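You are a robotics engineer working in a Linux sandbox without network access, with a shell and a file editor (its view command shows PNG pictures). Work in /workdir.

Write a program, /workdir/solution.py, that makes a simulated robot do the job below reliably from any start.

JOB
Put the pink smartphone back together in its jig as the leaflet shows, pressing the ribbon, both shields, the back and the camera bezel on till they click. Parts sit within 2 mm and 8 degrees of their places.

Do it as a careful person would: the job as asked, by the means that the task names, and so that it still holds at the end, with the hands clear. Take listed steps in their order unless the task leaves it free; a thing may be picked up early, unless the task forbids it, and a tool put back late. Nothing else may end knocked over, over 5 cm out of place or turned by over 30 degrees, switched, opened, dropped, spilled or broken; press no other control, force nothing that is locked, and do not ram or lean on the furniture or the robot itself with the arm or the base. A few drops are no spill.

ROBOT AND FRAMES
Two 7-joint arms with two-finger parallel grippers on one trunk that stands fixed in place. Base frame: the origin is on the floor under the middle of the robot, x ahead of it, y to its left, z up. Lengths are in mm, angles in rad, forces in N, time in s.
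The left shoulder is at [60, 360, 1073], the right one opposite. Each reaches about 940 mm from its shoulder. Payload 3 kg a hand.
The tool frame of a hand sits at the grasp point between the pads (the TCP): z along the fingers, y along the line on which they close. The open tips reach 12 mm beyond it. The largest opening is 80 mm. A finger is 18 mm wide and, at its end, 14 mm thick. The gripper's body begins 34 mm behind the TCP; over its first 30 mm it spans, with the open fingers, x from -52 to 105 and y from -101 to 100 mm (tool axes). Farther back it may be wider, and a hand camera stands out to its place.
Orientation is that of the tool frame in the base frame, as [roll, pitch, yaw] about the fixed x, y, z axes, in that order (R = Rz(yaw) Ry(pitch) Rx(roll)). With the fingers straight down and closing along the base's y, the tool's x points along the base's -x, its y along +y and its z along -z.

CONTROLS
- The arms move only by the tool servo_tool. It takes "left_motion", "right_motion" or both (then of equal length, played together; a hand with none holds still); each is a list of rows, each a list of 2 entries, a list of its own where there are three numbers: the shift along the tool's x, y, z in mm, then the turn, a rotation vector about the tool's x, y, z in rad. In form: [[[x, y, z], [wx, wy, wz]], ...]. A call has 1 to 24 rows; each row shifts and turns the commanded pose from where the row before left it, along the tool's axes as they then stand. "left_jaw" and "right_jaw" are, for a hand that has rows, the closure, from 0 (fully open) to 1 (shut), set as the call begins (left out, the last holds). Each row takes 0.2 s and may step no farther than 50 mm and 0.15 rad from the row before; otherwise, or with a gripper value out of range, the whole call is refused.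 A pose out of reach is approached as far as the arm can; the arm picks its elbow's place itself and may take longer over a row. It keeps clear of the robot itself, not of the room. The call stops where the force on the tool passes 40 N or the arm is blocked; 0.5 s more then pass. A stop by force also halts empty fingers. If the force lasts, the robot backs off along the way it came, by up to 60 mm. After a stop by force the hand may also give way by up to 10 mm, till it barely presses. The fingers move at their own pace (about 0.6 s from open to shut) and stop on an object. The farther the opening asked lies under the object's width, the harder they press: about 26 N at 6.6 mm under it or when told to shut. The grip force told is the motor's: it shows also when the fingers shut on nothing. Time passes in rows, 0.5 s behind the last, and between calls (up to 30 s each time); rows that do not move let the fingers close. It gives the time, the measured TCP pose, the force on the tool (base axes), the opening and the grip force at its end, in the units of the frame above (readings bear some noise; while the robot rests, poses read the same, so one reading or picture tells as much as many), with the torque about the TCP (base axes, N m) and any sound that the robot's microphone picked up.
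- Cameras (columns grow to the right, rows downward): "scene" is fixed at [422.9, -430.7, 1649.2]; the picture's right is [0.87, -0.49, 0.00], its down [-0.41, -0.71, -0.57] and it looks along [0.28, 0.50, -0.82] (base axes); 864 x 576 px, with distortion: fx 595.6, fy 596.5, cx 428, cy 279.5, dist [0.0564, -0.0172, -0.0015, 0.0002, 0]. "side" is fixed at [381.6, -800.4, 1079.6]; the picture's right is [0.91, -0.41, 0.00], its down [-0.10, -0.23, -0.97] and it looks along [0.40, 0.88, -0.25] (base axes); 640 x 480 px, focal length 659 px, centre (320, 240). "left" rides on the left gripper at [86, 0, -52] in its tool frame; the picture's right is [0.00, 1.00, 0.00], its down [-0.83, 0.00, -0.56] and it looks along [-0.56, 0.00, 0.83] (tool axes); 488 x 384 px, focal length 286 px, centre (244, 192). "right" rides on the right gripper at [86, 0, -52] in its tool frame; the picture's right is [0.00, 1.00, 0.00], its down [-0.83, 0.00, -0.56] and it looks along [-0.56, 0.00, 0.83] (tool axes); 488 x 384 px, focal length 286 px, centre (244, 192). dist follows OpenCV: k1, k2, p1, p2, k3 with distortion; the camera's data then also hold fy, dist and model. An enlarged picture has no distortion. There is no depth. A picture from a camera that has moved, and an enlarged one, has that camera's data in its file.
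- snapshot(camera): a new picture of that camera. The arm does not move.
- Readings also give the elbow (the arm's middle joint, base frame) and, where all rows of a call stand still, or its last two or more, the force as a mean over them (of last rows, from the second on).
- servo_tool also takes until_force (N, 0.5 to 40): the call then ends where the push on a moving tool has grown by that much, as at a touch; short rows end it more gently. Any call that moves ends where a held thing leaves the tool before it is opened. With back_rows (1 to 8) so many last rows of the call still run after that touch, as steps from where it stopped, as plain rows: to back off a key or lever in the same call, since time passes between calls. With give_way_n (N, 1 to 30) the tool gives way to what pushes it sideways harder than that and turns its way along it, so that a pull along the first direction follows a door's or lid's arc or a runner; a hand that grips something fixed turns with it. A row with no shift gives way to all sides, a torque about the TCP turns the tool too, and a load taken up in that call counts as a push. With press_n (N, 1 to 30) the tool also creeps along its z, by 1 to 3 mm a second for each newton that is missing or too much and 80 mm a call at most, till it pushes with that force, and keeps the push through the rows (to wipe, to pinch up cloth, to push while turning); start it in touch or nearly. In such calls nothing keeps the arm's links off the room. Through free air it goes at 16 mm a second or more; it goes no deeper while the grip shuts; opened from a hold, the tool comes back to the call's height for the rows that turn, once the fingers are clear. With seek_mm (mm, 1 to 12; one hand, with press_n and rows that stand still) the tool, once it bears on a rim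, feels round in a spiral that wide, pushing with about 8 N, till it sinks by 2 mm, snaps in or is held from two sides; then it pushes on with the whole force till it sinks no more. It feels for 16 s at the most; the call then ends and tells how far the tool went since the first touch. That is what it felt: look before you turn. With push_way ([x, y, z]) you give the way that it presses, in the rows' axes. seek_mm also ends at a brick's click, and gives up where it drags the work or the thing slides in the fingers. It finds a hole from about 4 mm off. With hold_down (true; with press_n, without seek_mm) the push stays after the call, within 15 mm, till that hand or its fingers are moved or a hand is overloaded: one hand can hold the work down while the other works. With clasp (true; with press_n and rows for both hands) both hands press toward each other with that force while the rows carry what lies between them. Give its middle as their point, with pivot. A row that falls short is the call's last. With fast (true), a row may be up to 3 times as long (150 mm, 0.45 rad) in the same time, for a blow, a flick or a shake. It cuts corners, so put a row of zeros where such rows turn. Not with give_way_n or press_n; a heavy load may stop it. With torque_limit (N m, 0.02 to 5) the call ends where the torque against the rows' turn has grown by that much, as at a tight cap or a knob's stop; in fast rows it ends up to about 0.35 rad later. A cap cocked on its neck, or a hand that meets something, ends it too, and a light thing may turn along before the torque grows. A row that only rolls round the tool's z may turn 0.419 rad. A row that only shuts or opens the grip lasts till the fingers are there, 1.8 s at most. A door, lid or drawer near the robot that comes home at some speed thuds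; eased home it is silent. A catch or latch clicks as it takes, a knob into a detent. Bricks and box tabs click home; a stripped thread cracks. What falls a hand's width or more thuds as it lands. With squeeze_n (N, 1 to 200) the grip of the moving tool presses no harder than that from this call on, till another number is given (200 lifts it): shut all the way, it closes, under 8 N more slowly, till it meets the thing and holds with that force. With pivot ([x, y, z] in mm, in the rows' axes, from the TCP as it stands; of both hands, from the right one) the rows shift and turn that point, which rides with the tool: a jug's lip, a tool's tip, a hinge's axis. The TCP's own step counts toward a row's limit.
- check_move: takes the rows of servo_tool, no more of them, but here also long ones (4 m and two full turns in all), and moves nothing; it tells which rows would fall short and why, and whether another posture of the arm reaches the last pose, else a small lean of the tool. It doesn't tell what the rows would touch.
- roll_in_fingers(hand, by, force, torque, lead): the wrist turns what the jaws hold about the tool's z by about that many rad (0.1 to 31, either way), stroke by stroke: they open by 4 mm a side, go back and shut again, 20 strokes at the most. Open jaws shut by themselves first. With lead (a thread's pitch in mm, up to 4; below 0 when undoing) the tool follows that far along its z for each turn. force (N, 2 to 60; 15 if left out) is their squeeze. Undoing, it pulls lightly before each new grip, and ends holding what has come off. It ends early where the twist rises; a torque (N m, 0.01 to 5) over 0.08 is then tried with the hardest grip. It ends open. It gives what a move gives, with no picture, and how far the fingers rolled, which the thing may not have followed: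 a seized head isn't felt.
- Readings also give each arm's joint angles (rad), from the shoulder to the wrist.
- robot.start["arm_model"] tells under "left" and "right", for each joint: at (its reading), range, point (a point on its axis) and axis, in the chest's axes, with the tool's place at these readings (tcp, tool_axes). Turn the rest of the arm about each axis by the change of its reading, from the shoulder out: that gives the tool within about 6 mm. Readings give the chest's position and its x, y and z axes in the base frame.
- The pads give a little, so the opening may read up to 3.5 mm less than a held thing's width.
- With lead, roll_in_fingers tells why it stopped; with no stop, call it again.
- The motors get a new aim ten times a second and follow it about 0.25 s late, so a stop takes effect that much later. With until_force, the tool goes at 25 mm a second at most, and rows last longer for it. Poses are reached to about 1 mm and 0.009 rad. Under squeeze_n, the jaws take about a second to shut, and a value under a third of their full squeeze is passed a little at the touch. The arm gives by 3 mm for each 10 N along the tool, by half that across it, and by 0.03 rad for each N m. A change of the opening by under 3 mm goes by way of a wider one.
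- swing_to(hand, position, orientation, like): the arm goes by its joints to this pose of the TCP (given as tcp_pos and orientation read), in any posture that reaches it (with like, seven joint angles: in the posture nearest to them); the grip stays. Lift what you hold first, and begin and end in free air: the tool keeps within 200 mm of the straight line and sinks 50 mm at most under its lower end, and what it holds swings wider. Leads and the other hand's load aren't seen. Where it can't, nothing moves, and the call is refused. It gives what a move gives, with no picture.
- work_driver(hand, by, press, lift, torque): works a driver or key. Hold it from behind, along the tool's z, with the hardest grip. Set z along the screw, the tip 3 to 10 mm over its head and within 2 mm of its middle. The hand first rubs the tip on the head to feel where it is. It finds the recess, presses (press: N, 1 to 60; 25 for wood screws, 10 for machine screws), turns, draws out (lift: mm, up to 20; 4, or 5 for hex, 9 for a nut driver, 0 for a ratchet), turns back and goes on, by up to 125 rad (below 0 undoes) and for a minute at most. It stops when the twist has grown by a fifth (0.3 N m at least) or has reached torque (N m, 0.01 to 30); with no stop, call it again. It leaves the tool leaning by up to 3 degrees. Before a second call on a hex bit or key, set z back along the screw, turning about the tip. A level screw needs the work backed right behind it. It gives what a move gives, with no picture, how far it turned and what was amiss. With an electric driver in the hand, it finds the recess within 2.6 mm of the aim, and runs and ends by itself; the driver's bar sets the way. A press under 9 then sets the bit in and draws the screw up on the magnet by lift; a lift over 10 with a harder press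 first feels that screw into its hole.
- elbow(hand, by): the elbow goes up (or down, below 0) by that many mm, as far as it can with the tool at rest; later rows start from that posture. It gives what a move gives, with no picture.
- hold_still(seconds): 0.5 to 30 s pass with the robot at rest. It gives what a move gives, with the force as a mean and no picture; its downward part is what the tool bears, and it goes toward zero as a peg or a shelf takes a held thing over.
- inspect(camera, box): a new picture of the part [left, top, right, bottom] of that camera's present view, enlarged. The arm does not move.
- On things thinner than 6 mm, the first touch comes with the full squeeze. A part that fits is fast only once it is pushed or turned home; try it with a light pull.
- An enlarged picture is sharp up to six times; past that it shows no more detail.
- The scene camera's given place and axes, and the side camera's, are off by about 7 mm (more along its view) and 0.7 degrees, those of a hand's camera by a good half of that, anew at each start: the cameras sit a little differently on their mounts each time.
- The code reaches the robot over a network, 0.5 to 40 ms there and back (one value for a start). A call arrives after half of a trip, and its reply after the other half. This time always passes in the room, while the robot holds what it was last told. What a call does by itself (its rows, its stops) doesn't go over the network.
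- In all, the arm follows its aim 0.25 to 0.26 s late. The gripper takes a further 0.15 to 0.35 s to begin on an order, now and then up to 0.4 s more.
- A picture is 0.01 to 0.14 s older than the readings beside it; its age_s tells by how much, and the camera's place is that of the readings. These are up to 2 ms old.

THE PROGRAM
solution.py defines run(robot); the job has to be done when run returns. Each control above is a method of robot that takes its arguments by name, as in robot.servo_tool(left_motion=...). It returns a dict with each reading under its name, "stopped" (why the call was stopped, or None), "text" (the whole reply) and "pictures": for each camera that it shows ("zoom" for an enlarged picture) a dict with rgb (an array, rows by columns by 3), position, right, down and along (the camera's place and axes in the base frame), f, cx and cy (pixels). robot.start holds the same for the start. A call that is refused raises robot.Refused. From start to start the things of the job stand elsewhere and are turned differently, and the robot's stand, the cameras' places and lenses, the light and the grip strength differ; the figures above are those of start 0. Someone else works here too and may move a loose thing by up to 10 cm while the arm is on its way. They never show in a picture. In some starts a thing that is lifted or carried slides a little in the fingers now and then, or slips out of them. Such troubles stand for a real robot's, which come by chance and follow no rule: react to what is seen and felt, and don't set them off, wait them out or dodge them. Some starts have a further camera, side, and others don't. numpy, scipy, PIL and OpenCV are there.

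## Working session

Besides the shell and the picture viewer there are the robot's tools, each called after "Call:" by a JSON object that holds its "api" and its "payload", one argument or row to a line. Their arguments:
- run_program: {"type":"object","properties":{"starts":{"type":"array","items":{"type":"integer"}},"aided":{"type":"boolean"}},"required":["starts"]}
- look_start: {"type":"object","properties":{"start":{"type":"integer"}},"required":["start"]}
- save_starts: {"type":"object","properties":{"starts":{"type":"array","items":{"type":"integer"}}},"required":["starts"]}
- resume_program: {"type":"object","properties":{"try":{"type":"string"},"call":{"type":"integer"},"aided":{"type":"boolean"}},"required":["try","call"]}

Start 0 reads:
time_s: 0.0
left_tcp_pos: [585.9, 297.4, 1022.2]
left_orientation: [3.141, 0.0, 3.141]
left_wrist_force: [0.8, 0.4, 1.0]
left_wrist_torque: [-0.02, 0.0, 0.0]
left_grip_width: 80.1
left_grasp_force: 0.1
left_joint angles: [0.08, 0.002, 0.037, 2.201, 0.0, 0.941, 0.119]
left_elbow: [141.2, 349.5, 1388.5]
right_tcp_pos: [478.7, -79.0, 1069.7]
right_orientation: [-3.141, 0.0, 3.142]
right_wrist_force: [0.4, -0.2, 0.1]
right_wrist_torque: [0.03, -0.01, -0.01]
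right_grip_width: 80.1
right_grasp_force: 0.1
right_joint angles: [0.522, -0.126, 0.066, 2.218, 0.009, 1.049, 0.585]
right_elbow: [94.4, -334.9, 1396.0]
chest position: [-0.1, 0.1, 1073.0]
chest axes: [[1.0, 0.0, 0.0], [0.0, 1.0, 0.0], [0.0, 0.0, 1.0]]
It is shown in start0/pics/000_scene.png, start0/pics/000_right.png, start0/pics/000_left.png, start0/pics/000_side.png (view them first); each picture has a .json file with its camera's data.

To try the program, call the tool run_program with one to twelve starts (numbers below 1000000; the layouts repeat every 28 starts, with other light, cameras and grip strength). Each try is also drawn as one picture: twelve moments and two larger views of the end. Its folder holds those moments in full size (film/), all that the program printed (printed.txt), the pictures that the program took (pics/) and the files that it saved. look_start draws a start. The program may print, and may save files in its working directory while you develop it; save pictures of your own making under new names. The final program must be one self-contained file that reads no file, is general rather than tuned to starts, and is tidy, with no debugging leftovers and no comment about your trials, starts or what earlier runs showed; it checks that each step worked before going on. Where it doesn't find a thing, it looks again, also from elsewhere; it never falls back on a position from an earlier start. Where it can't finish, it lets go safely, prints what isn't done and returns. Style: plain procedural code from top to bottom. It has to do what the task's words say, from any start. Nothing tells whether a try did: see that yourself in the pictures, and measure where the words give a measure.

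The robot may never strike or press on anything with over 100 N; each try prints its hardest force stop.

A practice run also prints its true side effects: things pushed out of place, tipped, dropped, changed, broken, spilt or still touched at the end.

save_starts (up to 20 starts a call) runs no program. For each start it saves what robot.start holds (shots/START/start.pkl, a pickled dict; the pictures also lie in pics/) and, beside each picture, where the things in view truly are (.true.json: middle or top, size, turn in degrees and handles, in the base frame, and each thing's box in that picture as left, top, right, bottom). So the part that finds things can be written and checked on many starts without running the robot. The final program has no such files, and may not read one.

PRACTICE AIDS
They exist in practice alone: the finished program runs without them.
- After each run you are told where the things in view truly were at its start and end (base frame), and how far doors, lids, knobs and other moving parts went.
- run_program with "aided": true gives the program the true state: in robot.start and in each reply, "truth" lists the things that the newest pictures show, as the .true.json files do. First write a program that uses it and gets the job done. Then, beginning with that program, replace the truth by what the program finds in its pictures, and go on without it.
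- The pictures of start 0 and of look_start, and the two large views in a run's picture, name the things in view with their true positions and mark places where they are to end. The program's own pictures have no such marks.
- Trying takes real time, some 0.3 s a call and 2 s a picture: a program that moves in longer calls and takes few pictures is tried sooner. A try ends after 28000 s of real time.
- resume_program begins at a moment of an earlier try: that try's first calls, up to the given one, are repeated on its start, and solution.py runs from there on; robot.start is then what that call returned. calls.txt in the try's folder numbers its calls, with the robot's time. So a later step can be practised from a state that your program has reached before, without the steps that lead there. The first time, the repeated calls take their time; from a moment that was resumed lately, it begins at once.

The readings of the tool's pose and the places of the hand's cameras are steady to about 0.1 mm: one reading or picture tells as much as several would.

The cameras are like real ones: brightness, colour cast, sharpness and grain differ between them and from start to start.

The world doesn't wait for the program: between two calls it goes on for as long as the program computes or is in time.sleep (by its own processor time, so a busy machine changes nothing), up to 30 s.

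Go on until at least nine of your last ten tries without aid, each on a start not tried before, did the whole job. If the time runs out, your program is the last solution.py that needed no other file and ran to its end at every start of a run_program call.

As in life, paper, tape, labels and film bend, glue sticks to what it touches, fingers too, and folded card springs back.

```bash
cd /workdir; ls -laR . | head -50; cat start0/pics/*.json; nproc; free -g; python3 -V
```

```text
.:
total 16
drwxr-xr-x  4 agent agent 4096 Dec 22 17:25 .
drwxr-xr-x 22 root  root  4096 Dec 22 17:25 ..
drwxr-xr-x  2 agent agent 4096 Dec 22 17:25 pics
drwxr-xr-x  3 agent agent 4096 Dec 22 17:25 start0

./pics:
total 8
drwxr-xr-x 2 agent agent 4096 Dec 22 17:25 .
drwxr-xr-x 4 agent agent 4096 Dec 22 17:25 ..

./start0:
total 12
drwxr-xr-x 3 agent agent 4096 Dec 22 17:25 .
drwxr-xr-x 4 agent agent 4096 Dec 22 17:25 ..
drwxr-xr-x 2 agent agent 4096 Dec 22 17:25 pics

./start0/pics:
total 1600
drwxr-xr-x 2 agent agent   4096 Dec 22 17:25 .
drwxr-xr-x 3 agent agent   4096 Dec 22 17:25 ..
-rw-r--r-- 1 agent agent    195 Jan  1  1970 000_left.json
-rw-r--r-- 1 agent agent 252742 Jan  1  1970 000_left.png
-rw-r--r-- 1 agent agent    195 Jan  1  1970 000_right.json
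-rw-r--r-- 1 agent agent 252192 Jan  1  1970 000_right.png
-rw-r--r-- 1 agent agent    276 Jan  1  1970 000_scene.json
-rw-r--r-- 1 agent agent 675567 Jan  1  1970 000_scene.png
-rw-r--r-- 1 agent agent    195 Jan  1  1970 000_side.json
-rw-r--r-- 1 agent agent 427150 Jan  1  1970 000_side.png
{"position": [499.1, 298.0, 1074.3], "right": [0.0005, 1.0, -0.0005], "down": [0.8262, -0.0002, 0.5633], "along": [0.5633, -0.0006, -0.8262], "f": 286.0, "cx": 244.0, "cy": 192.0, "age_s": 0.037}{"position": [392.3, -78.6, 1121.5], "right": [0.0013, 1.0, -0.0011], "down": [0.8258, -0.0004, 0.5639], "along": [0.5639, -0.0016, -0.8258], "f": 286.0, "cx": 244.0, "cy": 192.0, "age_s": 0.046}{"position": [422.9, -430.7, 1649.2], "right": [0.8691, -0.4946, 0.0], "down": [-0.4063, -0.7138, -0.5704], "along": [0.2821, 0.4957, -0.8214], "f": 595.6, "cx": 428.0, "cy": 279.5, "fy": 596.5, "dist": [0.0564, -0.0172, -0.0015, 0.0002, 0], "model": "radial", "age_s": 0.082}{"position": [381.6, -800.4, 1079.6], "right": [0.912, -0.4103, 0.0], "down": [-0.1026, -0.2281, -0.9682], "along": [0.3972, 0.883, -0.2501], "f": 659.4, "cx": 320.0, "cy": 240.0, "age_s": 0.093}2
               total        used        free      shared  buff/cache   available
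Mem:               3           0           3           0           0           3
Swap:              0           0           0
Python 3.13.15
```

View /workdir/start0/pics/000_scene.png

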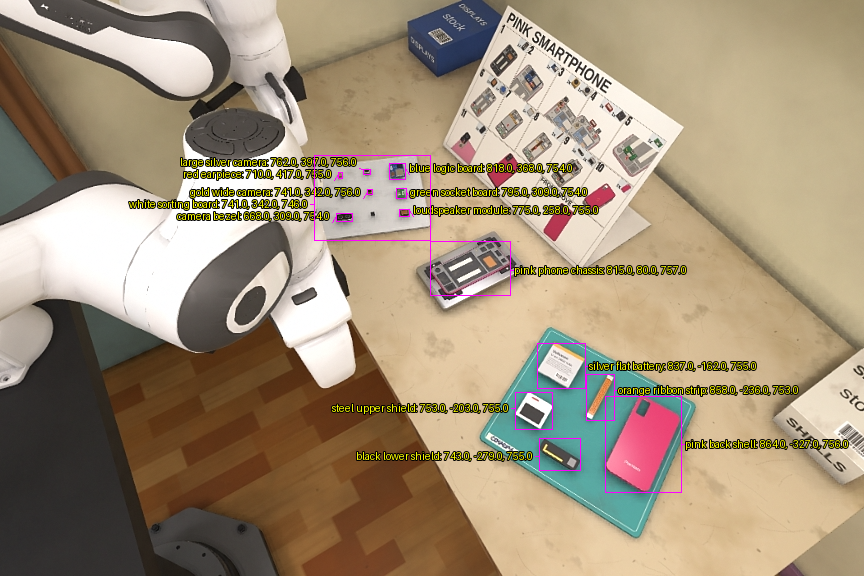

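View /workdir/start0/pics/000_right.png

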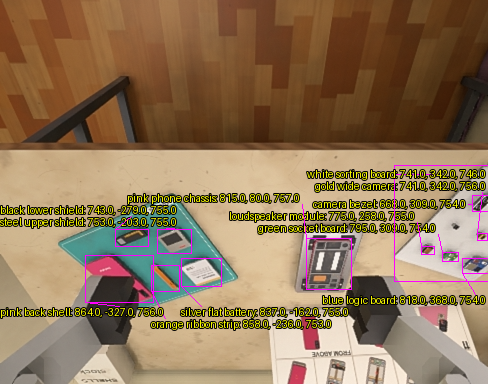

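View /workdir/start0/pics/000_left.png

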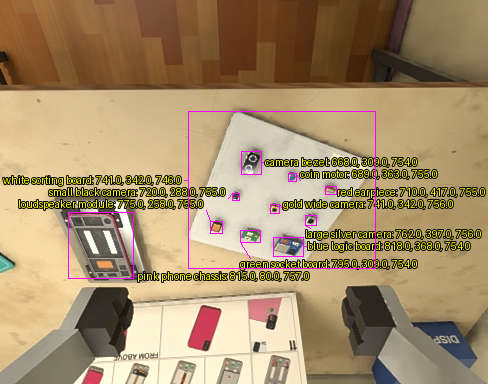

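View /workdir/start0/pics/000_side.png

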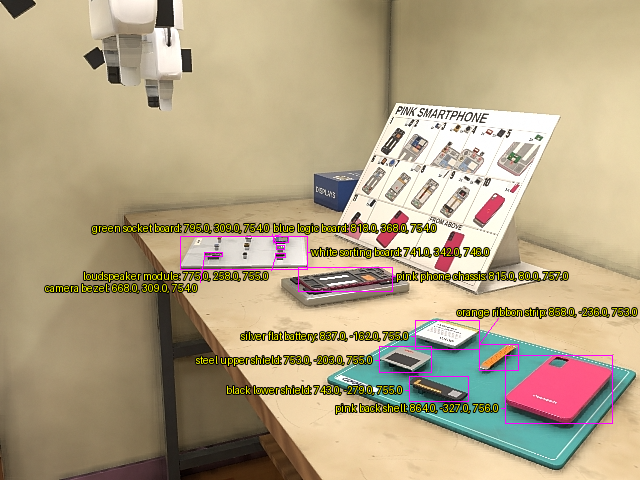

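Call:
{"api": "save_starts", "payload": {
  "starts": [0,1,2,3,4,5,6,7,8,9,10,11,12,13]
}}

```text
shots/0: start.pkl, pics/000_scene.true.json, pics/000_right.true.json, pics/000_left.true.json, pics/000_side.true.json
shots/1: start.pkl, pics/000_scene.true.json, pics/000_right.true.json, pics/000_left.true.json, pics/000_side.true.json
shots/2: start.pkl, pics/000_scene.true.json, pics/000_right.true.json, pics/000_left.true.json, pics/000_side.true.json
shots/3: start.pkl, pics/000_scene.true.json, pics/000_right.true.json, pics/000_left.true.json, pics/000_side.true.json
shots/4: start.pkl, pics/000_scene.true.json, pics/000_right.true.json, pics/000_left.true.json, pics/000_side.true.json
shots/5: start.pkl, pics/000_scene.true.json, pics/000_right.true.json, pics/000_left.true.json, pics/000_side.true.json
shots/6: start.pkl, pics/000_scene.true.json, pics/000_right.true.json, pics/000_left.true.json, pics/000_side.true.json
shots/7: start.pkl, pics/000_scene.true.json, pics/000_right.true.json, pics/000_left.true.json, pics/000_side.true.json
shots/8: start.pkl, pics/000_scene.true.json, pics/000_right.true.json, pics/000_left.true.json, pics/000_side.true.json
shots/9: start.pkl, pics/000_scene.true.json, pics/000_right.true.json, pics/000_left.true.json, pics/000_side.true.json
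shots/10: start.pkl, pics/000_scene.true.json, pics/000_right.true.json, pics/000_left.true.json, pics/000_side.true.json
shots/11: start.pkl, pics/000_scene.true.json, pics/000_right.true.json, pics/000_left.true.json, pics/000_side.true.json
shots/12: start.pkl, pics/000_scene.true.json, pics/000_right.true.json, pics/000_left.true.json, pics/000_side.true.json
shots/13: start.pkl, pics/000_scene.true.json, pics/000_right.true.json, pics/000_left.true.json, pics/000_side.true.json
```

```bash
cd /workdir; cat shots/0/pics/000_scene.true.json; echo; python3 -c "
import pickle
s=pickle.load(open('shots/0/start.pkl','rb'))
for k,v in s.items():
    if k=='pictures':
        for c,p in v.items(): print(c,{a:(b if a!='rgb' else b.shape) for a,b in p.items()})
    else: print(k,repr(v))
"; pip list 2>/dev/null
```

```text
{"time_s": 0.0, "things": [{"name": "blue logic board", "centre": [818.0, 368.0, 754.0], "size": [40.0, 30.0, 2.0], "yaw": -111.0, "tilt": 0, "foot_top_z": [753.0, 755.0], "box": [389, 163, 405, 179]}, {"name": "green socket board", "centre": [795.0, 309.0, 754.0], "size": [26.0, 16.0, 2.0], "yaw": -111.0, "tilt": 0, "foot_top_z": [753.0, 755.0], "box": [396, 188, 406, 198]}, {"name": "loudspeaker module", "centre": [775.0, 258.0, 755.0], "size": [14.0, 17.0, 4.0], "yaw": -111.0, "tilt": 0, "foot_top_z": [753.0, 757.0], "box": [399, 209, 409, 216]}, {"name": "large silver camera", "centre": [762.0, 397.0, 756.0], "size": [12.0, 12.0, 5.0], "yaw": -111.0, "tilt": 0, "foot_top_z": [753.0, 758.0], "box": [363, 169, 370, 174]}, {"name": "gold wide camera", "centre": [741.0, 342.0, 756.0], "size": [10.0, 10.0, 5.0], "yaw": -111.0, "tilt": 0, "foot_top_z": [753.0, 758.0], "box": [367, 189, 372, 194]}, {"name": "small black camera", "centre": [720.0, 288.0, 755.0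], "size": [8.0, 8.0, 4.0], "yaw": -111.0, "tilt": 0, "foot_top_z": [753.0, 757.0]}, {"name": "red earpiece", "centre": [710.0, 417.0, 755.0], "size": [14.0, 7.0, 3.0], "yaw": -111.0, "tilt": 0, "foot_top_z": [753.0, 756.0], "box": [338, 172, 342, 178]}, {"name": "coin motor", "centre": [689.0, 363.0, 755.0], "size": [10.0, 10.0, 3.0], "yaw": -111.0, "tilt": 0, "foot_top_z": [753.0, 756.0]}, {"name": "silver flat battery", "centre": [837.0, -162.0, 755.0], "size": [56.0, 62.0, 4.0], "yaw": -64.0, "tilt": 0, "foot_top_z": [753.0, 757.0], "box": [537, 343, 585, 388]}, {"name": "orange ribbon strip", "centre": [858.0, -236.0, 753.0], "size": [10.0, 85.0, 3.0], "yaw": -64.0, "tilt": 0, "foot_top_z": [751.0, 754.0], "box": [586, 374, 614, 420]}, {"name": "steel upper shield", "centre": [753.0, -203.0, 755.0], "size": [44.0, 45.0, 3.0], "yaw": -64.0, "tilt": 0, "foot_top_z": [753.0, 756.0], "box": [515, 392, 552, 429]}, {"name": "black lower shield", "centre": [743.0, -279.0, 755.0], "size": [60.0, 20.0, 3.0], "yaw": -64.0, "tilt": 0, "foot_top_z": [753.0, 756.0], "box": [539, 438, 580, 470]}, {"name": "pink back shell", "centre": [864.0, -327.0, 756.0], "size": [66.0, 138.0, 5.0], "yaw": -64.0, "tilt": 0, "foot_top_z": [753.0, 758.0], "box": [605, 396, 681, 492]}, {"name": "camera bezel", "centre": [668.0, 309.0, 754.0], "size": [17.0, 31.0, 3.0], "yaw": -111.0, "tilt": 0, "foot_top_z": [753.0, 756.0], "box": [336, 213, 352, 221]}, {"name": "white sorting board", "centre": [741.0, 342.0, 746.0], "size": [200.0, 220.0, 13.0], "yaw": -111.0, "tilt": 0, "foot_top_z": [740.0, 753.0], "box": [314, 155, 430, 240]}, {"name": "pink phone chassis", "centre": [815.0, 80.0, 757.0], "size": [66.0, 138.0, 6.0], "yaw": -90.0, "tilt": 0, "foot_top_z": [754.0, 760.0], "box": [430, 241, 510,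 295]}]}
stopped None
text 'time_s: 0.0\nleft_tcp_pos: [585.9, 297.4, 1022.2]\nleft_orientation: [3.141, 0.0, 3.141]\nleft_wrist_force: [0.8, 0.4, 1.0]\nleft_wrist_torque: [-0.02, 0.0, 0.0]\nleft_grip_width: 80.1\nleft_grasp_force: 0.1\nleft_joint angles: [0.08, 0.002, 0.037, 2.201, 0.0, 0.941, 0.119]\nleft_elbow: [141.2, 349.5, 1388.5]\nright_tcp_pos: [478.7, -79.0, 1069.7]\nright_orientation: [-3.141, 0.0, 3.142]\nright_wrist_force: [0.4, -0.2, 0.1]\nright_wrist_torque: [0.03, -0.01, -0.01]\nright_grip_width: 80.1\nright_grasp_force: 0.1\nright_joint angles: [0.522, -0.126, 0.066, 2.218, 0.009, 1.049, 0.585]\nright_elbow: [94.4, -334.9, 1396.0]\nchest position: [-0.1, 0.1, 1073.0]\nchest axes: [[1.0, 0.0, 0.0], [0.0, 1.0, 0.0], [0.0, 0.0, 1.0]]'
time_s 0.0
left_tcp_pos [585.9, 297.4, 1022.2]
left_orientation [3.141, 0.0, 3.141]
left_wrist_force [0.8, 0.4, 1.0]
left_wrist_torque [-0.02, 0.0, 0.0]
left_grip_width 80.1
left_grasp_force 0.1
left_joint angles [0.08, 0.002, 0.037, 2.201, 0.0, 0.941, 0.119]
left_elbow [141.2, 349.5, 1388.5]
right_tcp_pos [478.7, -79.0, 1069.7]
right_orientation [-3.141, 0.0, 3.142]
right_wrist_force [0.4, -0.2, 0.1]
right_wrist_torque [0.03, -0.01, -0.01]
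right_grip_width 80.1
right_grasp_force 0.1
right_joint angles [0.522, -0.126, 0.066, 2.218, 0.009, 1.049, 0.585]
right_elbow [94.4, -334.9, 1396.0]
chest position [-0.1, 0.1, 1073.0]
chest axes [[1.0, 0.0, 0.0], [0.0, 1.0, 0.0], [0.0, 0.0, 1.0]]
scene {'position': array([ 422.9, -430.7, 1649.2]), 'right': array([ 0.8691, -0.4946,  0.    ]), 'down': array([-0.4063, -0.7138, -0.5704]), 'along': array([ 0.2821,  0.4957, -0.8214]), 'f': 595.6, 'cx': 428.0, 'cy': 279.5, 'fy': 596.5, 'dist': array([ 0.0564, -0.0172, -0.0015,  0.0002,  0.    ]), 'model': 'radial', 'age_s': 0.082, 'rgb': (576, 864, 3)}
right {'position': array([ 392.3,  -78.6, 1121.5]), 'right': array([ 0.0013,  1.    , -0.0011]), 'down': array([ 8.258e-01, -4.000e-04,  5.639e-01]), 'along': array([ 0.5639, -0.0016, -0.8258]), 'f': 286.0, 'cx': 244.0, 'cy': 192.0, 'age_s': 0.046, 'rgb': (384, 488, 3)}
left {'position': array([ 499.1,  298. , 1074.3]), 'right': array([ 5.e-04,  1.e+00, -5.e-04]), 'down': array([ 8.262e-01, -2.000e-04,  5.633e-01]), 'along': array([ 5.633e-01, -6.000e-04, -8.262e-01]), 'f': 286.0, 'cx': 244.0, 'cy': 192.0, 'age_s': 0.037, 'rgb': (384, 488, 3)}
side {'position': array([ 381.6, -800.4, 1079.6]), 'right': array([ 0.912 , -0.4103,  0.    ]), 'down': array([-0.1026, -0.2281, -0.9682]), 'along': array([ 0.3972,  0.883 , -0.2501]), 'f': 659.4, 'cx': 320.0, 'cy': 240.0, 'age_s': 0.093, 'rgb': (480, 640, 3)}
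arm_model {'left': {'at': [0.08098, 0.00087, 0.03718, 2.20034, 0.0, 0.94038, 0.11833], 'range': [[-2.86234, 2.86234], [-1.72788, 1.72788], [-2.86234, 2.86234], [0.10472, 3.03687], [-2.86234, 2.86234], [-0.57596, 3.12414], [-3.64774, 2.07694]], 'point': [[60.0, 360.0, 0.0], [60.0, 360.0, 0.0], [60.3, 360.0, 316.0], [142.2, 350.2, 315.9], [498.5, 307.9, 156.2], [498.5, 307.9, 156.2], [585.9, 297.5, 49.2]], 'axis': [[0.0, 0.0, -1.0], [0.081, 0.9967, 0.0], [-0.0009, 0.0001, -1.0], [0.118, 0.993, 0.0], [-0.8021, 0.0954, 0.5895], [0.1181, 0.993, 0.0], [0.0, 0.0, 1.0]], 'slides': [False, False, False, False, False, False, False], 'tcp': [585.9, 297.5, -50.8], 'tool_axes': [[-1.0, 0.0001, 0.0], [0.0001, 1.0, 0.0], [0.0, 0.0, -1.0]]}, 'right': {'at': [0.52238, -0.12531, 0.06702, 2.21814, 0.00873, 1.04842, 0.58538], 'range': [[-2.86234, 2.86234], [-1.72788, 1.72788], [-2.86234, 2.86234], [0.10472, 3.03687], [-2.86234, 2.86234], [-0.57596, 3.12414], [-3.64774, 2.07694]], 'point': [[60.0, -360.0, 0.0], [60.0, -360.0, 0.0], [25.8, -379.7, 313.5], [93.8, -334.2, 323.8], [405.3, -127.3, 203.7], [405.3, -127.3, 203.7], [478.8, -78.8, 96.7]], 'axis': [[0.0, 0.0, 1.0], [-0.499, 0.8666, 0.0], [-0.1083, -0.0623, 0.9922], [-0.5554, 0.8315, -0.0084], [0.723, 0.4779, -0.4989], [-0.5518, 0.834, -0.0008], [0.0005, -0.0006, -1.0]], 'slides': [False, False, False, False, False, False, False], 'tcp': [478.8, -78.9, -3.3], 'tool_axes': [[-1.0, 0.0008, -0.0005], [0.0008, 1.0, -0.0006], [0.0005, -0.0006, -1.0]]}}
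```

Call:
{"api": "save_starts", "payload": {
  "starts": [14,15,16,17,18,19,20,21,22,23,24,25,26,27]
}}

```text
shots/14: start.pkl, pics/000_scene.true.json, pics/000_right.true.json, pics/000_left.true.json, pics/000_side.true.json
shots/15: start.pkl, pics/000_scene.true.json, pics/000_right.true.json, pics/000_left.true.json, pics/000_side.true.json
shots/16: start.pkl, pics/000_scene.true.json, pics/000_right.true.json, pics/000_left.true.json, pics/000_side.true.json
shots/17: start.pkl, pics/000_scene.true.json, pics/000_right.true.json, pics/000_left.true.json, pics/000_side.true.json
shots/18: start.pkl, pics/000_scene.true.json, pics/000_right.true.json, pics/000_left.true.json, pics/000_side.true.json
shots/19: start.pkl, pics/000_scene.true.json, pics/000_right.true.json, pics/000_left.true.json, pics/000_side.true.json
shots/20: start.pkl, pics/000_scene.true.json, pics/000_right.true.json, pics/000_left.true.json, pics/000_side.true.json
shots/21: start.pkl, pics/000_scene.true.json, pics/000_right.true.json, pics/000_left.true.json, pics/000_side.true.json
shots/22: start.pkl, pics/000_scene.true.json, pics/000_right.true.json, pics/000_left.true.json, pics/000_side.true.json
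shots/23: start.pkl, pics/000_scene.true.json, pics/000_right.true.json, pics/000_left.true.json, pics/000_side.true.json
shots/24: start.pkl, pics/000_scene.true.json, pics/000_right.true.json, pics/000_left.true.json, pics/000_side.true.json
shots/25: start.pkl, pics/000_scene.true.json, pics/000_right.true.json, pics/000_left.true.json, pics/000_side.true.json
shots/26: start.pkl, pics/000_scene.true.json, pics/000_right.true.json, pics/000_left.true.json, pics/000_side.true.json
shots/27: start.pkl, pics/000_scene.true.json, pics/000_right.true.json, pics/000_left.true.json, pics/000_side.true.json
```

```bash
cd /workdir; python3 -c "
import pickle,json,glob,cv2,numpy as np,scipy
print(cv2.__version__,np.__version__,scipy.__version__)
ims=[]
for i in range(28):
    s=pickle.load(open(f'shots/{i}/start.pkl','rb'))
    T={}
    for f in glob.glob(f'shots/{i}/pics/*.true.json'):
        for t in json.load(open(f))['things']: T[t['name']]=t
    print(i,list(s['pictures']),s['left_tcp_pos'],s['right_tcp_pos'],s['pictures']['scene']['position'],len(T))
    for n in ['pink phone chassis','white sorting board','pink back shell','silver flat battery']:
        t=T.get(n)
        if t: print('    ',n,t['centre'],t['yaw'],t['size'],t['foot_top_z'])
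    ims.append(cv2.resize(s['pictures']['scene']['rgb'][:,:,::-1],(576,384),interpolation=cv2.INTER_AREA))
import os
os.makedirs('v',exist_ok=True)
for k in range(3):
    a=(ims+[ims[0]*0]*10)[k*12:k*12+12]
    cv2.imwrite(f'v/m{k}.png',np.vstack([np.hstack(a[j*3:j*3+3]) for j in range(4)]))
"
```

```text
4.12.0 2.3.5 1.16.1
0 ['scene', 'right', 'left', 'side'] [585.9, 297.4, 1022.2] [478.7, -79.0, 1069.7] [ 422.9 -430.7 1649.2] 16
     pink phone chassis [815.0, 80.0, 757.0] -90.0 [66.0, 138.0, 6.0] [754.0, 760.0]
     white sorting board [741.0, 342.0, 746.0] -111.0 [200.0, 220.0, 13.0] [740.0, 753.0]
     pink back shell [864.0, -327.0, 756.0] -64.0 [66.0, 138.0, 5.0] [753.0, 758.0]
     silver flat battery [837.0, -162.0, 755.0] -64.0 [56.0, 62.0, 4.0] [753.0, 757.0]
1 ['scene', 'right', 'left', 'side'] [464.6, 291.6, 1021.4] [516.6, -165.7, 1060.4] [ 471.7 -971.3 1631.8] 16
     white sorting board [694.0, 231.0, 746.0] -90.0 [200.0, 220.0, 13.0] [740.0, 753.0]
     pink back shell [760.0, -317.0, 756.0] -91.0 [66.0, 138.0, 5.0] [753.0, 758.0]
     silver flat battery [811.0, -158.0, 755.0] -91.0 [56.0, 62.0, 4.0] [753.0, 757.0]
2 ['scene', 'right', 'left', 'side'] [464.8, 322.9, 1039.3] [575.9, -115.4, 999.7] [ 433.6  599.8 1567.4] 16
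     pink phone chassis [765.0, 80.0, 757.0] -90.0 [66.0, 138.0, 6.0] [754.0, 760.0]
     pink back shell [765.0, -346.0, 756.0] -105.0 [66.0, 138.0, 5.0] [753.0, 758.0]
     silver flat battery [853.0, -203.0, 755.0] -105.0 [56.0, 62.0, 4.0] [753.0, 757.0]
3 ['scene', 'right', 'left', 'side'] [533.9, 244.2, 1020.5] [610.9, -172.5, 999.8] [1031.4 -728.4 1416.6] 16
     pink phone chassis [765.0, 30.0, 757.0] -90.0 [66.0, 138.0, 6.0] [754.0, 760.0]
     pink back shell [724.0, -369.0, 756.0] -109.0 [66.0, 138.0, 5.0] [753.0, 758.0]
     silver flat battery [821.0, -233.0, 755.0] -109.0 [56.0, 62.0, 4.0] [753.0, 757.0]
4 ['scene', 'right', 'left', 'side'] [473.7, 381.0, 1011.4] [481.1, -62.2, 1034.2] [ 438.5 -651.8 1342.6] 16
     pink phone chassis [765.0, 80.0, 757.0] -90.0 [66.0, 138.0, 6.0] [754.0, 760.0]
     white sorting board [744.0, 386.0, 746.0] -101.0 [200.0, 220.0, 13.0] [740.0, 753.0]
     pink back shell [750.0, -276.0, 756.0] -87.0 [66.0, 138.0, 5.0] [753.0, 758.0]
     silver flat battery [788.0, -113.0, 755.0] -87.0 [56.0, 62.0, 4.0] [753.0, 757.0]
5 ['scene', 'right', 'left', 'side'] [531.6, 317.1, 1018.7] [418.8, -578.2, 1055.2] [ 414.7  518.1 1728.1] 15
     white sorting board [714.0, 367.0, 746.0] -91.0 [200.0, 220.0, 13.0] [740.0, 753.0]
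     pink back shell [747.0, -249.0, 756.0] -98.0 [66.0, 138.0, 5.0] [753.0, 758.0]
     silver flat battery [817.0, -98.0, 755.0] -98.0 [56.0, 62.0, 4.0] [753.0, 757.0]
6 ['scene', 'right', 'left', 'side'] [604.9, 201.0, 1055.6] [571.6, -308.7, 1083.3] [ 831.1 -833.1 1417.5] 16
     pink phone chassis [815.0, -20.0, 757.0] -90.0 [66.0, 138.0, 6.0] [754.0, 760.0]
     white sorting board [782.0, 186.0, 746.0] -82.0 [200.0, 220.0, 13.0] [740.0, 753.0]
     pink back shell [769.0, -413.0, 756.0] -90.0 [66.0, 138.0, 5.0] [753.0, 758.0]
     silver flat battery [817.0, -253.0, 755.0] -90.0 [56.0, 62.0, 4.0] [753.0, 757.0]
7 ['scene', 'right', 'left', 'side'] [234.9, 613.5, 1015.1] [571.0, -137.5, 1074.3] [ -25.5 -497.6 2015.4] 14
     pink phone chassis [765.0, 80.0, 757.0] -90.0 [66.0, 138.0, 6.0] [754.0, 760.0]
     pink back shell [706.0, -284.0, 756.0] -120.0 [66.0, 138.0, 5.0] [753.0, 758.0]
     silver flat battery [828.0, -169.0, 755.0] -120.0 [56.0, 62.0, 4.0] [753.0, 757.0]
8 ['scene', 'right', 'left', 'side'] [627.7, 280.9, 1070.6] [508.6, -173.9, 998.3] [ 490.2 -746.9 1434. ] 16
     pink phone chassis [765.0, -20.0, 757.0] -90.0 [66.0, 138.0, 6.0] [754.0, 760.0]
     white sorting board [782.0, 237.0, 746.0] -76.0 [200.0, 220.0, 13.0] [740.0, 753.0]
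     pink back shell [828.0, -401.0, 756.0] -82.0 [66.0, 138.0, 5.0] [753.0, 758.0]
     silver flat battery [854.0, -236.0, 755.0] -82.0 [56.0, 62.0, 4.0] [753.0, 757.0]
9 ['scene', 'right', 'left', 'side'] [242.9, 607.6, 1005.3] [492.7, -157.1, 1016.9] [ 336.8 -661.3 2068.8] 14
     pink phone chassis [765.0, 80.0, 757.0] -90.0 [66.0, 138.0, 6.0] [754.0, 760.0]
     pink back shell [786.0, -313.0, 756.0] -77.0 [66.0, 138.0, 5.0] [753.0, 758.0]
     silver flat battery [796.0, -147.0, 755.0] -77.0 [56.0, 62.0, 4.0] [753.0, 757.0]
10 ['scene', 'right', 'left', 'side'] [542.5, 263.3, 1077.2] [556.0, -173.3, 1055.1] [ 990.8 -841.2 1880. ] 16
     pink phone chassis [765.0, -20.0, 757.0] -90.0 [66.0, 138.0, 6.0] [754.0, 760.0]
     white sorting board [781.0, 314.0, 746.0] -95.0 [200.0, 220.0, 13.0] [740.0, 753.0]
     pink back shell [722.0, -413.0, 756.0] -88.0 [66.0, 138.0, 5.0] [753.0, 758.0]
     silver flat battery [766.0, -251.0, 755.0] -88.0 [56.0, 62.0, 4.0] [753.0, 757.0]
11 ['scene', 'right', 'left', 'side'] [513.1, 348.0, 1013.2] [406.0, -60.4, 1057.7] [ 429.7 -573.4 1519.1] 14
     white sorting board [758.0, 351.0, 746.0] -62.0 [200.0, 220.0, 13.0] [740.0, 753.0]
     pink back shell [708.0, -316.0, 756.0] -89.0 [66.0, 138.0, 5.0] [753.0, 758.0]
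     silver flat battery [754.0, -155.0, 755.0] -89.0 [56.0, 62.0, 4.0] [753.0, 757.0]
12 ['scene', 'right', 'left', 'side'] [529.5, 340.8, 1043.3] [480.8, -64.3, 993.1] [ 543.7 -688.  1358.1] 16
     pink phone chassis [765.0, 80.0, 757.0] -90.0 [66.0, 138.0, 6.0] [754.0, 760.0]
     white sorting board [784.0, 388.0, 746.0] -53.0 [200.0, 220.0, 13.0] [740.0, 753.0]
     pink back shell [810.0, -290.0, 756.0] -93.0 [66.0, 138.0, 5.0] [753.0, 758.0]
     silver flat battery [865.0, -132.0, 755.0] -93.0 [56.0, 62.0, 4.0] [753.0, 757.0]
13 ['scene', 'right', 'left', 'side'] [552.6, 279.9, 1006.7] [613.6, -235.3, 1065.0] [ 553.5  488.7 1571.3] 16
     white sorting board [746.0, 211.0, 746.0] -112.0 [200.0, 220.0, 13.0] [740.0, 753.0]
     pink back shell [776.0, -325.0, 756.0] -99.0 [66.0, 138.0, 5.0] [753.0, 758.0]
     silver flat battery [847.0, -174.0, 755.0] -99.0 [56.0, 62.0, 4.0] [753.0, 757.0]
14 ['scene', 'right', 'left', 'side'] [415.9, 335.9, 1090.3] [408.7, -37.1, 1047.4] [ 490.2 -587.1 1397.4] 12
     pink back shell [724.0, -174.0, 756.0] -80.0 [66.0, 138.0, 5.0] [753.0, 758.0]
     silver flat battery [745.0, -8.0, 755.0] -80.0 [56.0, 62.0, 4.0] [753.0, 757.0]
15 ['scene', 'right', 'left', 'side'] [563.0, 218.2, 1057.2] [522.0, -161.3, 995.7] [ 572.3  522.2 1660. ] 16
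     pink phone chassis [765.0, -20.0, 757.0] -90.0 [66.0, 138.0, 6.0] [754.0, 760.0]
     pink back shell [795.0, -445.0, 756.0] -96.0 [66.0, 138.0, 5.0] [753.0, 758.0]
     silver flat battery [861.0, -292.0, 755.0] -96.0 [56.0, 62.0, 4.0] [753.0, 757.0]
16 ['scene', 'right', 'left', 'side'] [600.4, 345.7, 1026.2] [544.2, -196.2, 1081.5] [ 678.3 -751.3 1959. ] 16
     white sorting board [741.0, 267.0, 746.0] -91.0 [200.0, 220.0, 13.0] [740.0, 753.0]
     pink back shell [747.0, -343.0, 756.0] -113.0 [66.0, 138.0, 5.0] [753.0, 758.0]
     silver flat battery [854.0, -214.0, 755.0] -113.0 [56.0, 62.0, 4.0] [753.0, 757.0]
17 ['scene', 'right', 'left', 'side'] [468.7, 227.4, 1002.8] [642.2, -176.8, 989.3] [1048.   468.8 1583.6] 16
     pink phone chassis [815.0, 30.0, 757.0] -90.0 [66.0, 138.0, 6.0] [754.0, 760.0]
     pink back shell [832.0, -298.0, 756.0] -69.0 [66.0, 138.0, 5.0] [753.0, 758.0]
     silver flat battery [820.0, -132.0, 755.0] -69.0 [56.0, 62.0, 4.0] [753.0, 757.0]
18 ['scene', 'right', 'left', 'side'] [613.8, 253.4, 993.3] [611.5, -330.5, 1016.7] [ 589.6  500.8 1574.9] 16
     white sorting board [749.0, 202.0, 746.0] -73.0 [200.0, 220.0, 13.0] [740.0, 753.0]
     pink back shell [839.0, -425.0, 756.0] -60.0 [66.0, 138.0, 5.0] [753.0, 758.0]
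     silver flat battery [801.0, -262.0, 755.0] -60.0 [56.0, 62.0, 4.0] [753.0, 757.0]
19 ['scene', 'right', 'left', 'side'] [573.6, 382.6, 1043.2] [407.6, -49.1, 1072.9] [ 270.9 -471.2 1428.2] 15
     white sorting board [758.0, 347.0, 746.0] -113.0 [200.0, 220.0, 13.0] [740.0, 753.0]
     pink back shell [751.0, -230.0, 756.0] -93.0 [66.0, 138.0, 5.0] [753.0, 758.0]
     silver flat battery [808.0, -73.0, 755.0] -93.0 [56.0, 62.0, 4.0] [753.0, 757.0]
20 ['scene', 'right', 'left', 'side'] [286.9, 713.1, 1006.8] [531.5, -107.4, 1063.8] [ 641.2 -929.7 1759.9] 12
     pink back shell [711.0, -243.0, 756.0] -100.0 [66.0, 138.0, 5.0] [753.0, 758.0]
     silver flat battery [786.0, -94.0, 755.0] -100.0 [56.0, 62.0, 4.0] [753.0, 757.0]
21 ['scene', 'right', 'left', 'side'] [466.8, 230.1, 1096.9] [565.5, -144.6, 999.0] [ 738.9  607.5 1531.1] 16
     pink phone chassis [765.0, 30.0, 757.0] -90.0 [66.0, 138.0, 6.0] [754.0, 760.0]
     pink back shell [705.0, -365.0, 756.0] -86.0 [66.0, 138.0, 5.0] [753.0, 758.0]
     silver flat battery [741.0, -202.0, 755.0] -86.0 [56.0, 62.0, 4.0] [753.0, 757.0]
22 ['scene', 'right', 'left', 'side'] [579.7, 388.8, 1013.7] [585.0, -141.2, 1069.4] [ 516.6  567.2 1612. ] 16
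     white sorting board [760.0, 319.0, 746.0] -128.0 [200.0, 220.0, 13.0] [740.0, 753.0]
     pink back shell [759.0, -278.0, 756.0] -107.0 [66.0, 138.0, 5.0] [753.0, 758.0]
     silver flat battery [852.0, -139.0, 755.0] -107.0 [56.0, 62.0, 4.0] [753.0, 757.0]
23 ['scene', 'right', 'left', 'side'] [505.5, 277.3, 1084.2] [604.8, -157.8, 1078.2] [ 484.3  224.4 1776.3] 16
     white sorting board [731.0, 339.0, 746.0] -110.0 [200.0, 220.0, 13.0] [740.0, 753.0]
     pink back shell [745.0, -296.0, 756.0] -70.0 [66.0, 138.0, 5.0] [753.0, 758.0]
     silver flat battery [735.0, -130.0, 755.0] -70.0 [56.0, 62.0, 4.0] [753.0, 757.0]
24 ['scene', 'right', 'left', 'side'] [480.2, 230.0, 1040.6] [516.8, -147.9, 992.4] [ 422.1 -720.  1484.3] 16
     pink phone chassis [765.0, -20.0, 757.0] -90.0 [66.0, 138.0, 6.0] [754.0, 760.0]
     white sorting board [747.0, 291.0, 746.0] -102.0 [200.0, 220.0, 13.0] [740.0, 753.0]
     pink back shell [774.0, -403.0, 756.0] -84.0 [66.0, 138.0, 5.0] [753.0, 758.0]
     silver flat battery [806.0, -239.0, 755.0] -84.0 [56.0, 62.0, 4.0] [753.0, 757.0]
25 ['scene', 'right', 'left', 'side'] [603.4, 335.6, 1069.6] [581.6, -194.5, 1028.7] [1029.7 -615.8 1566.3] 16
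     pink phone chassis [815.0, -20.0, 757.0] -90.0 [66.0, 138.0, 6.0] [754.0, 760.0]
     white sorting board [746.0, 285.0, 746.0] -61.0 [200.0, 220.0, 13.0] [740.0, 753.0]
     pink back shell [819.0, -377.0, 756.0] -62.0 [66.0, 138.0, 5.0] [753.0, 758.0]
     silver flat battery [787.0, -213.0, 755.0] -62.0 [56.0, 62.0, 4.0] [753.0, 757.0]
26 ['scene', 'right', 'left', 'side'] [580.2, 295.7, 1040.7] [628.1, -295.2, 1027.9] [ 624.2  499.3 1626.3] 16
     white sorting board [701.0, 194.0, 746.0] -76.0 [200.0, 220.0, 13.0] [740.0, 753.0]
     pink back shell [775.0, -416.0, 756.0] -97.0 [66.0, 138.0, 5.0] [753.0, 758.0]
     silver flat battery [842.0, -263.0, 755.0] -97.0 [56.0, 62.0, 4.0] [753.0, 757.0]
27 ['scene', 'right', 'left', 'side'] [466.5, 279.8, 1034.0] [478.8, -78.5, 1041.6] [ 436.3 -428.  1544. ] 16
     pink phone chassis [765.0, 80.0, 757.0] -90.0 [66.0, 138.0, 6.0] [754.0, 760.0]
     white sorting board [755.0, 403.0, 746.0] -51.0 [200.0, 220.0, 13.0] [740.0, 753.0]
     pink back shell [736.0, -221.0, 756.0] -86.0 [66.0, 138.0, 5.0] [753.0, 758.0]
     silver flat battery [774.0, -58.0, 755.0] -86.0 [56.0, 62.0, 4.0] [753.0, 757.0]
```

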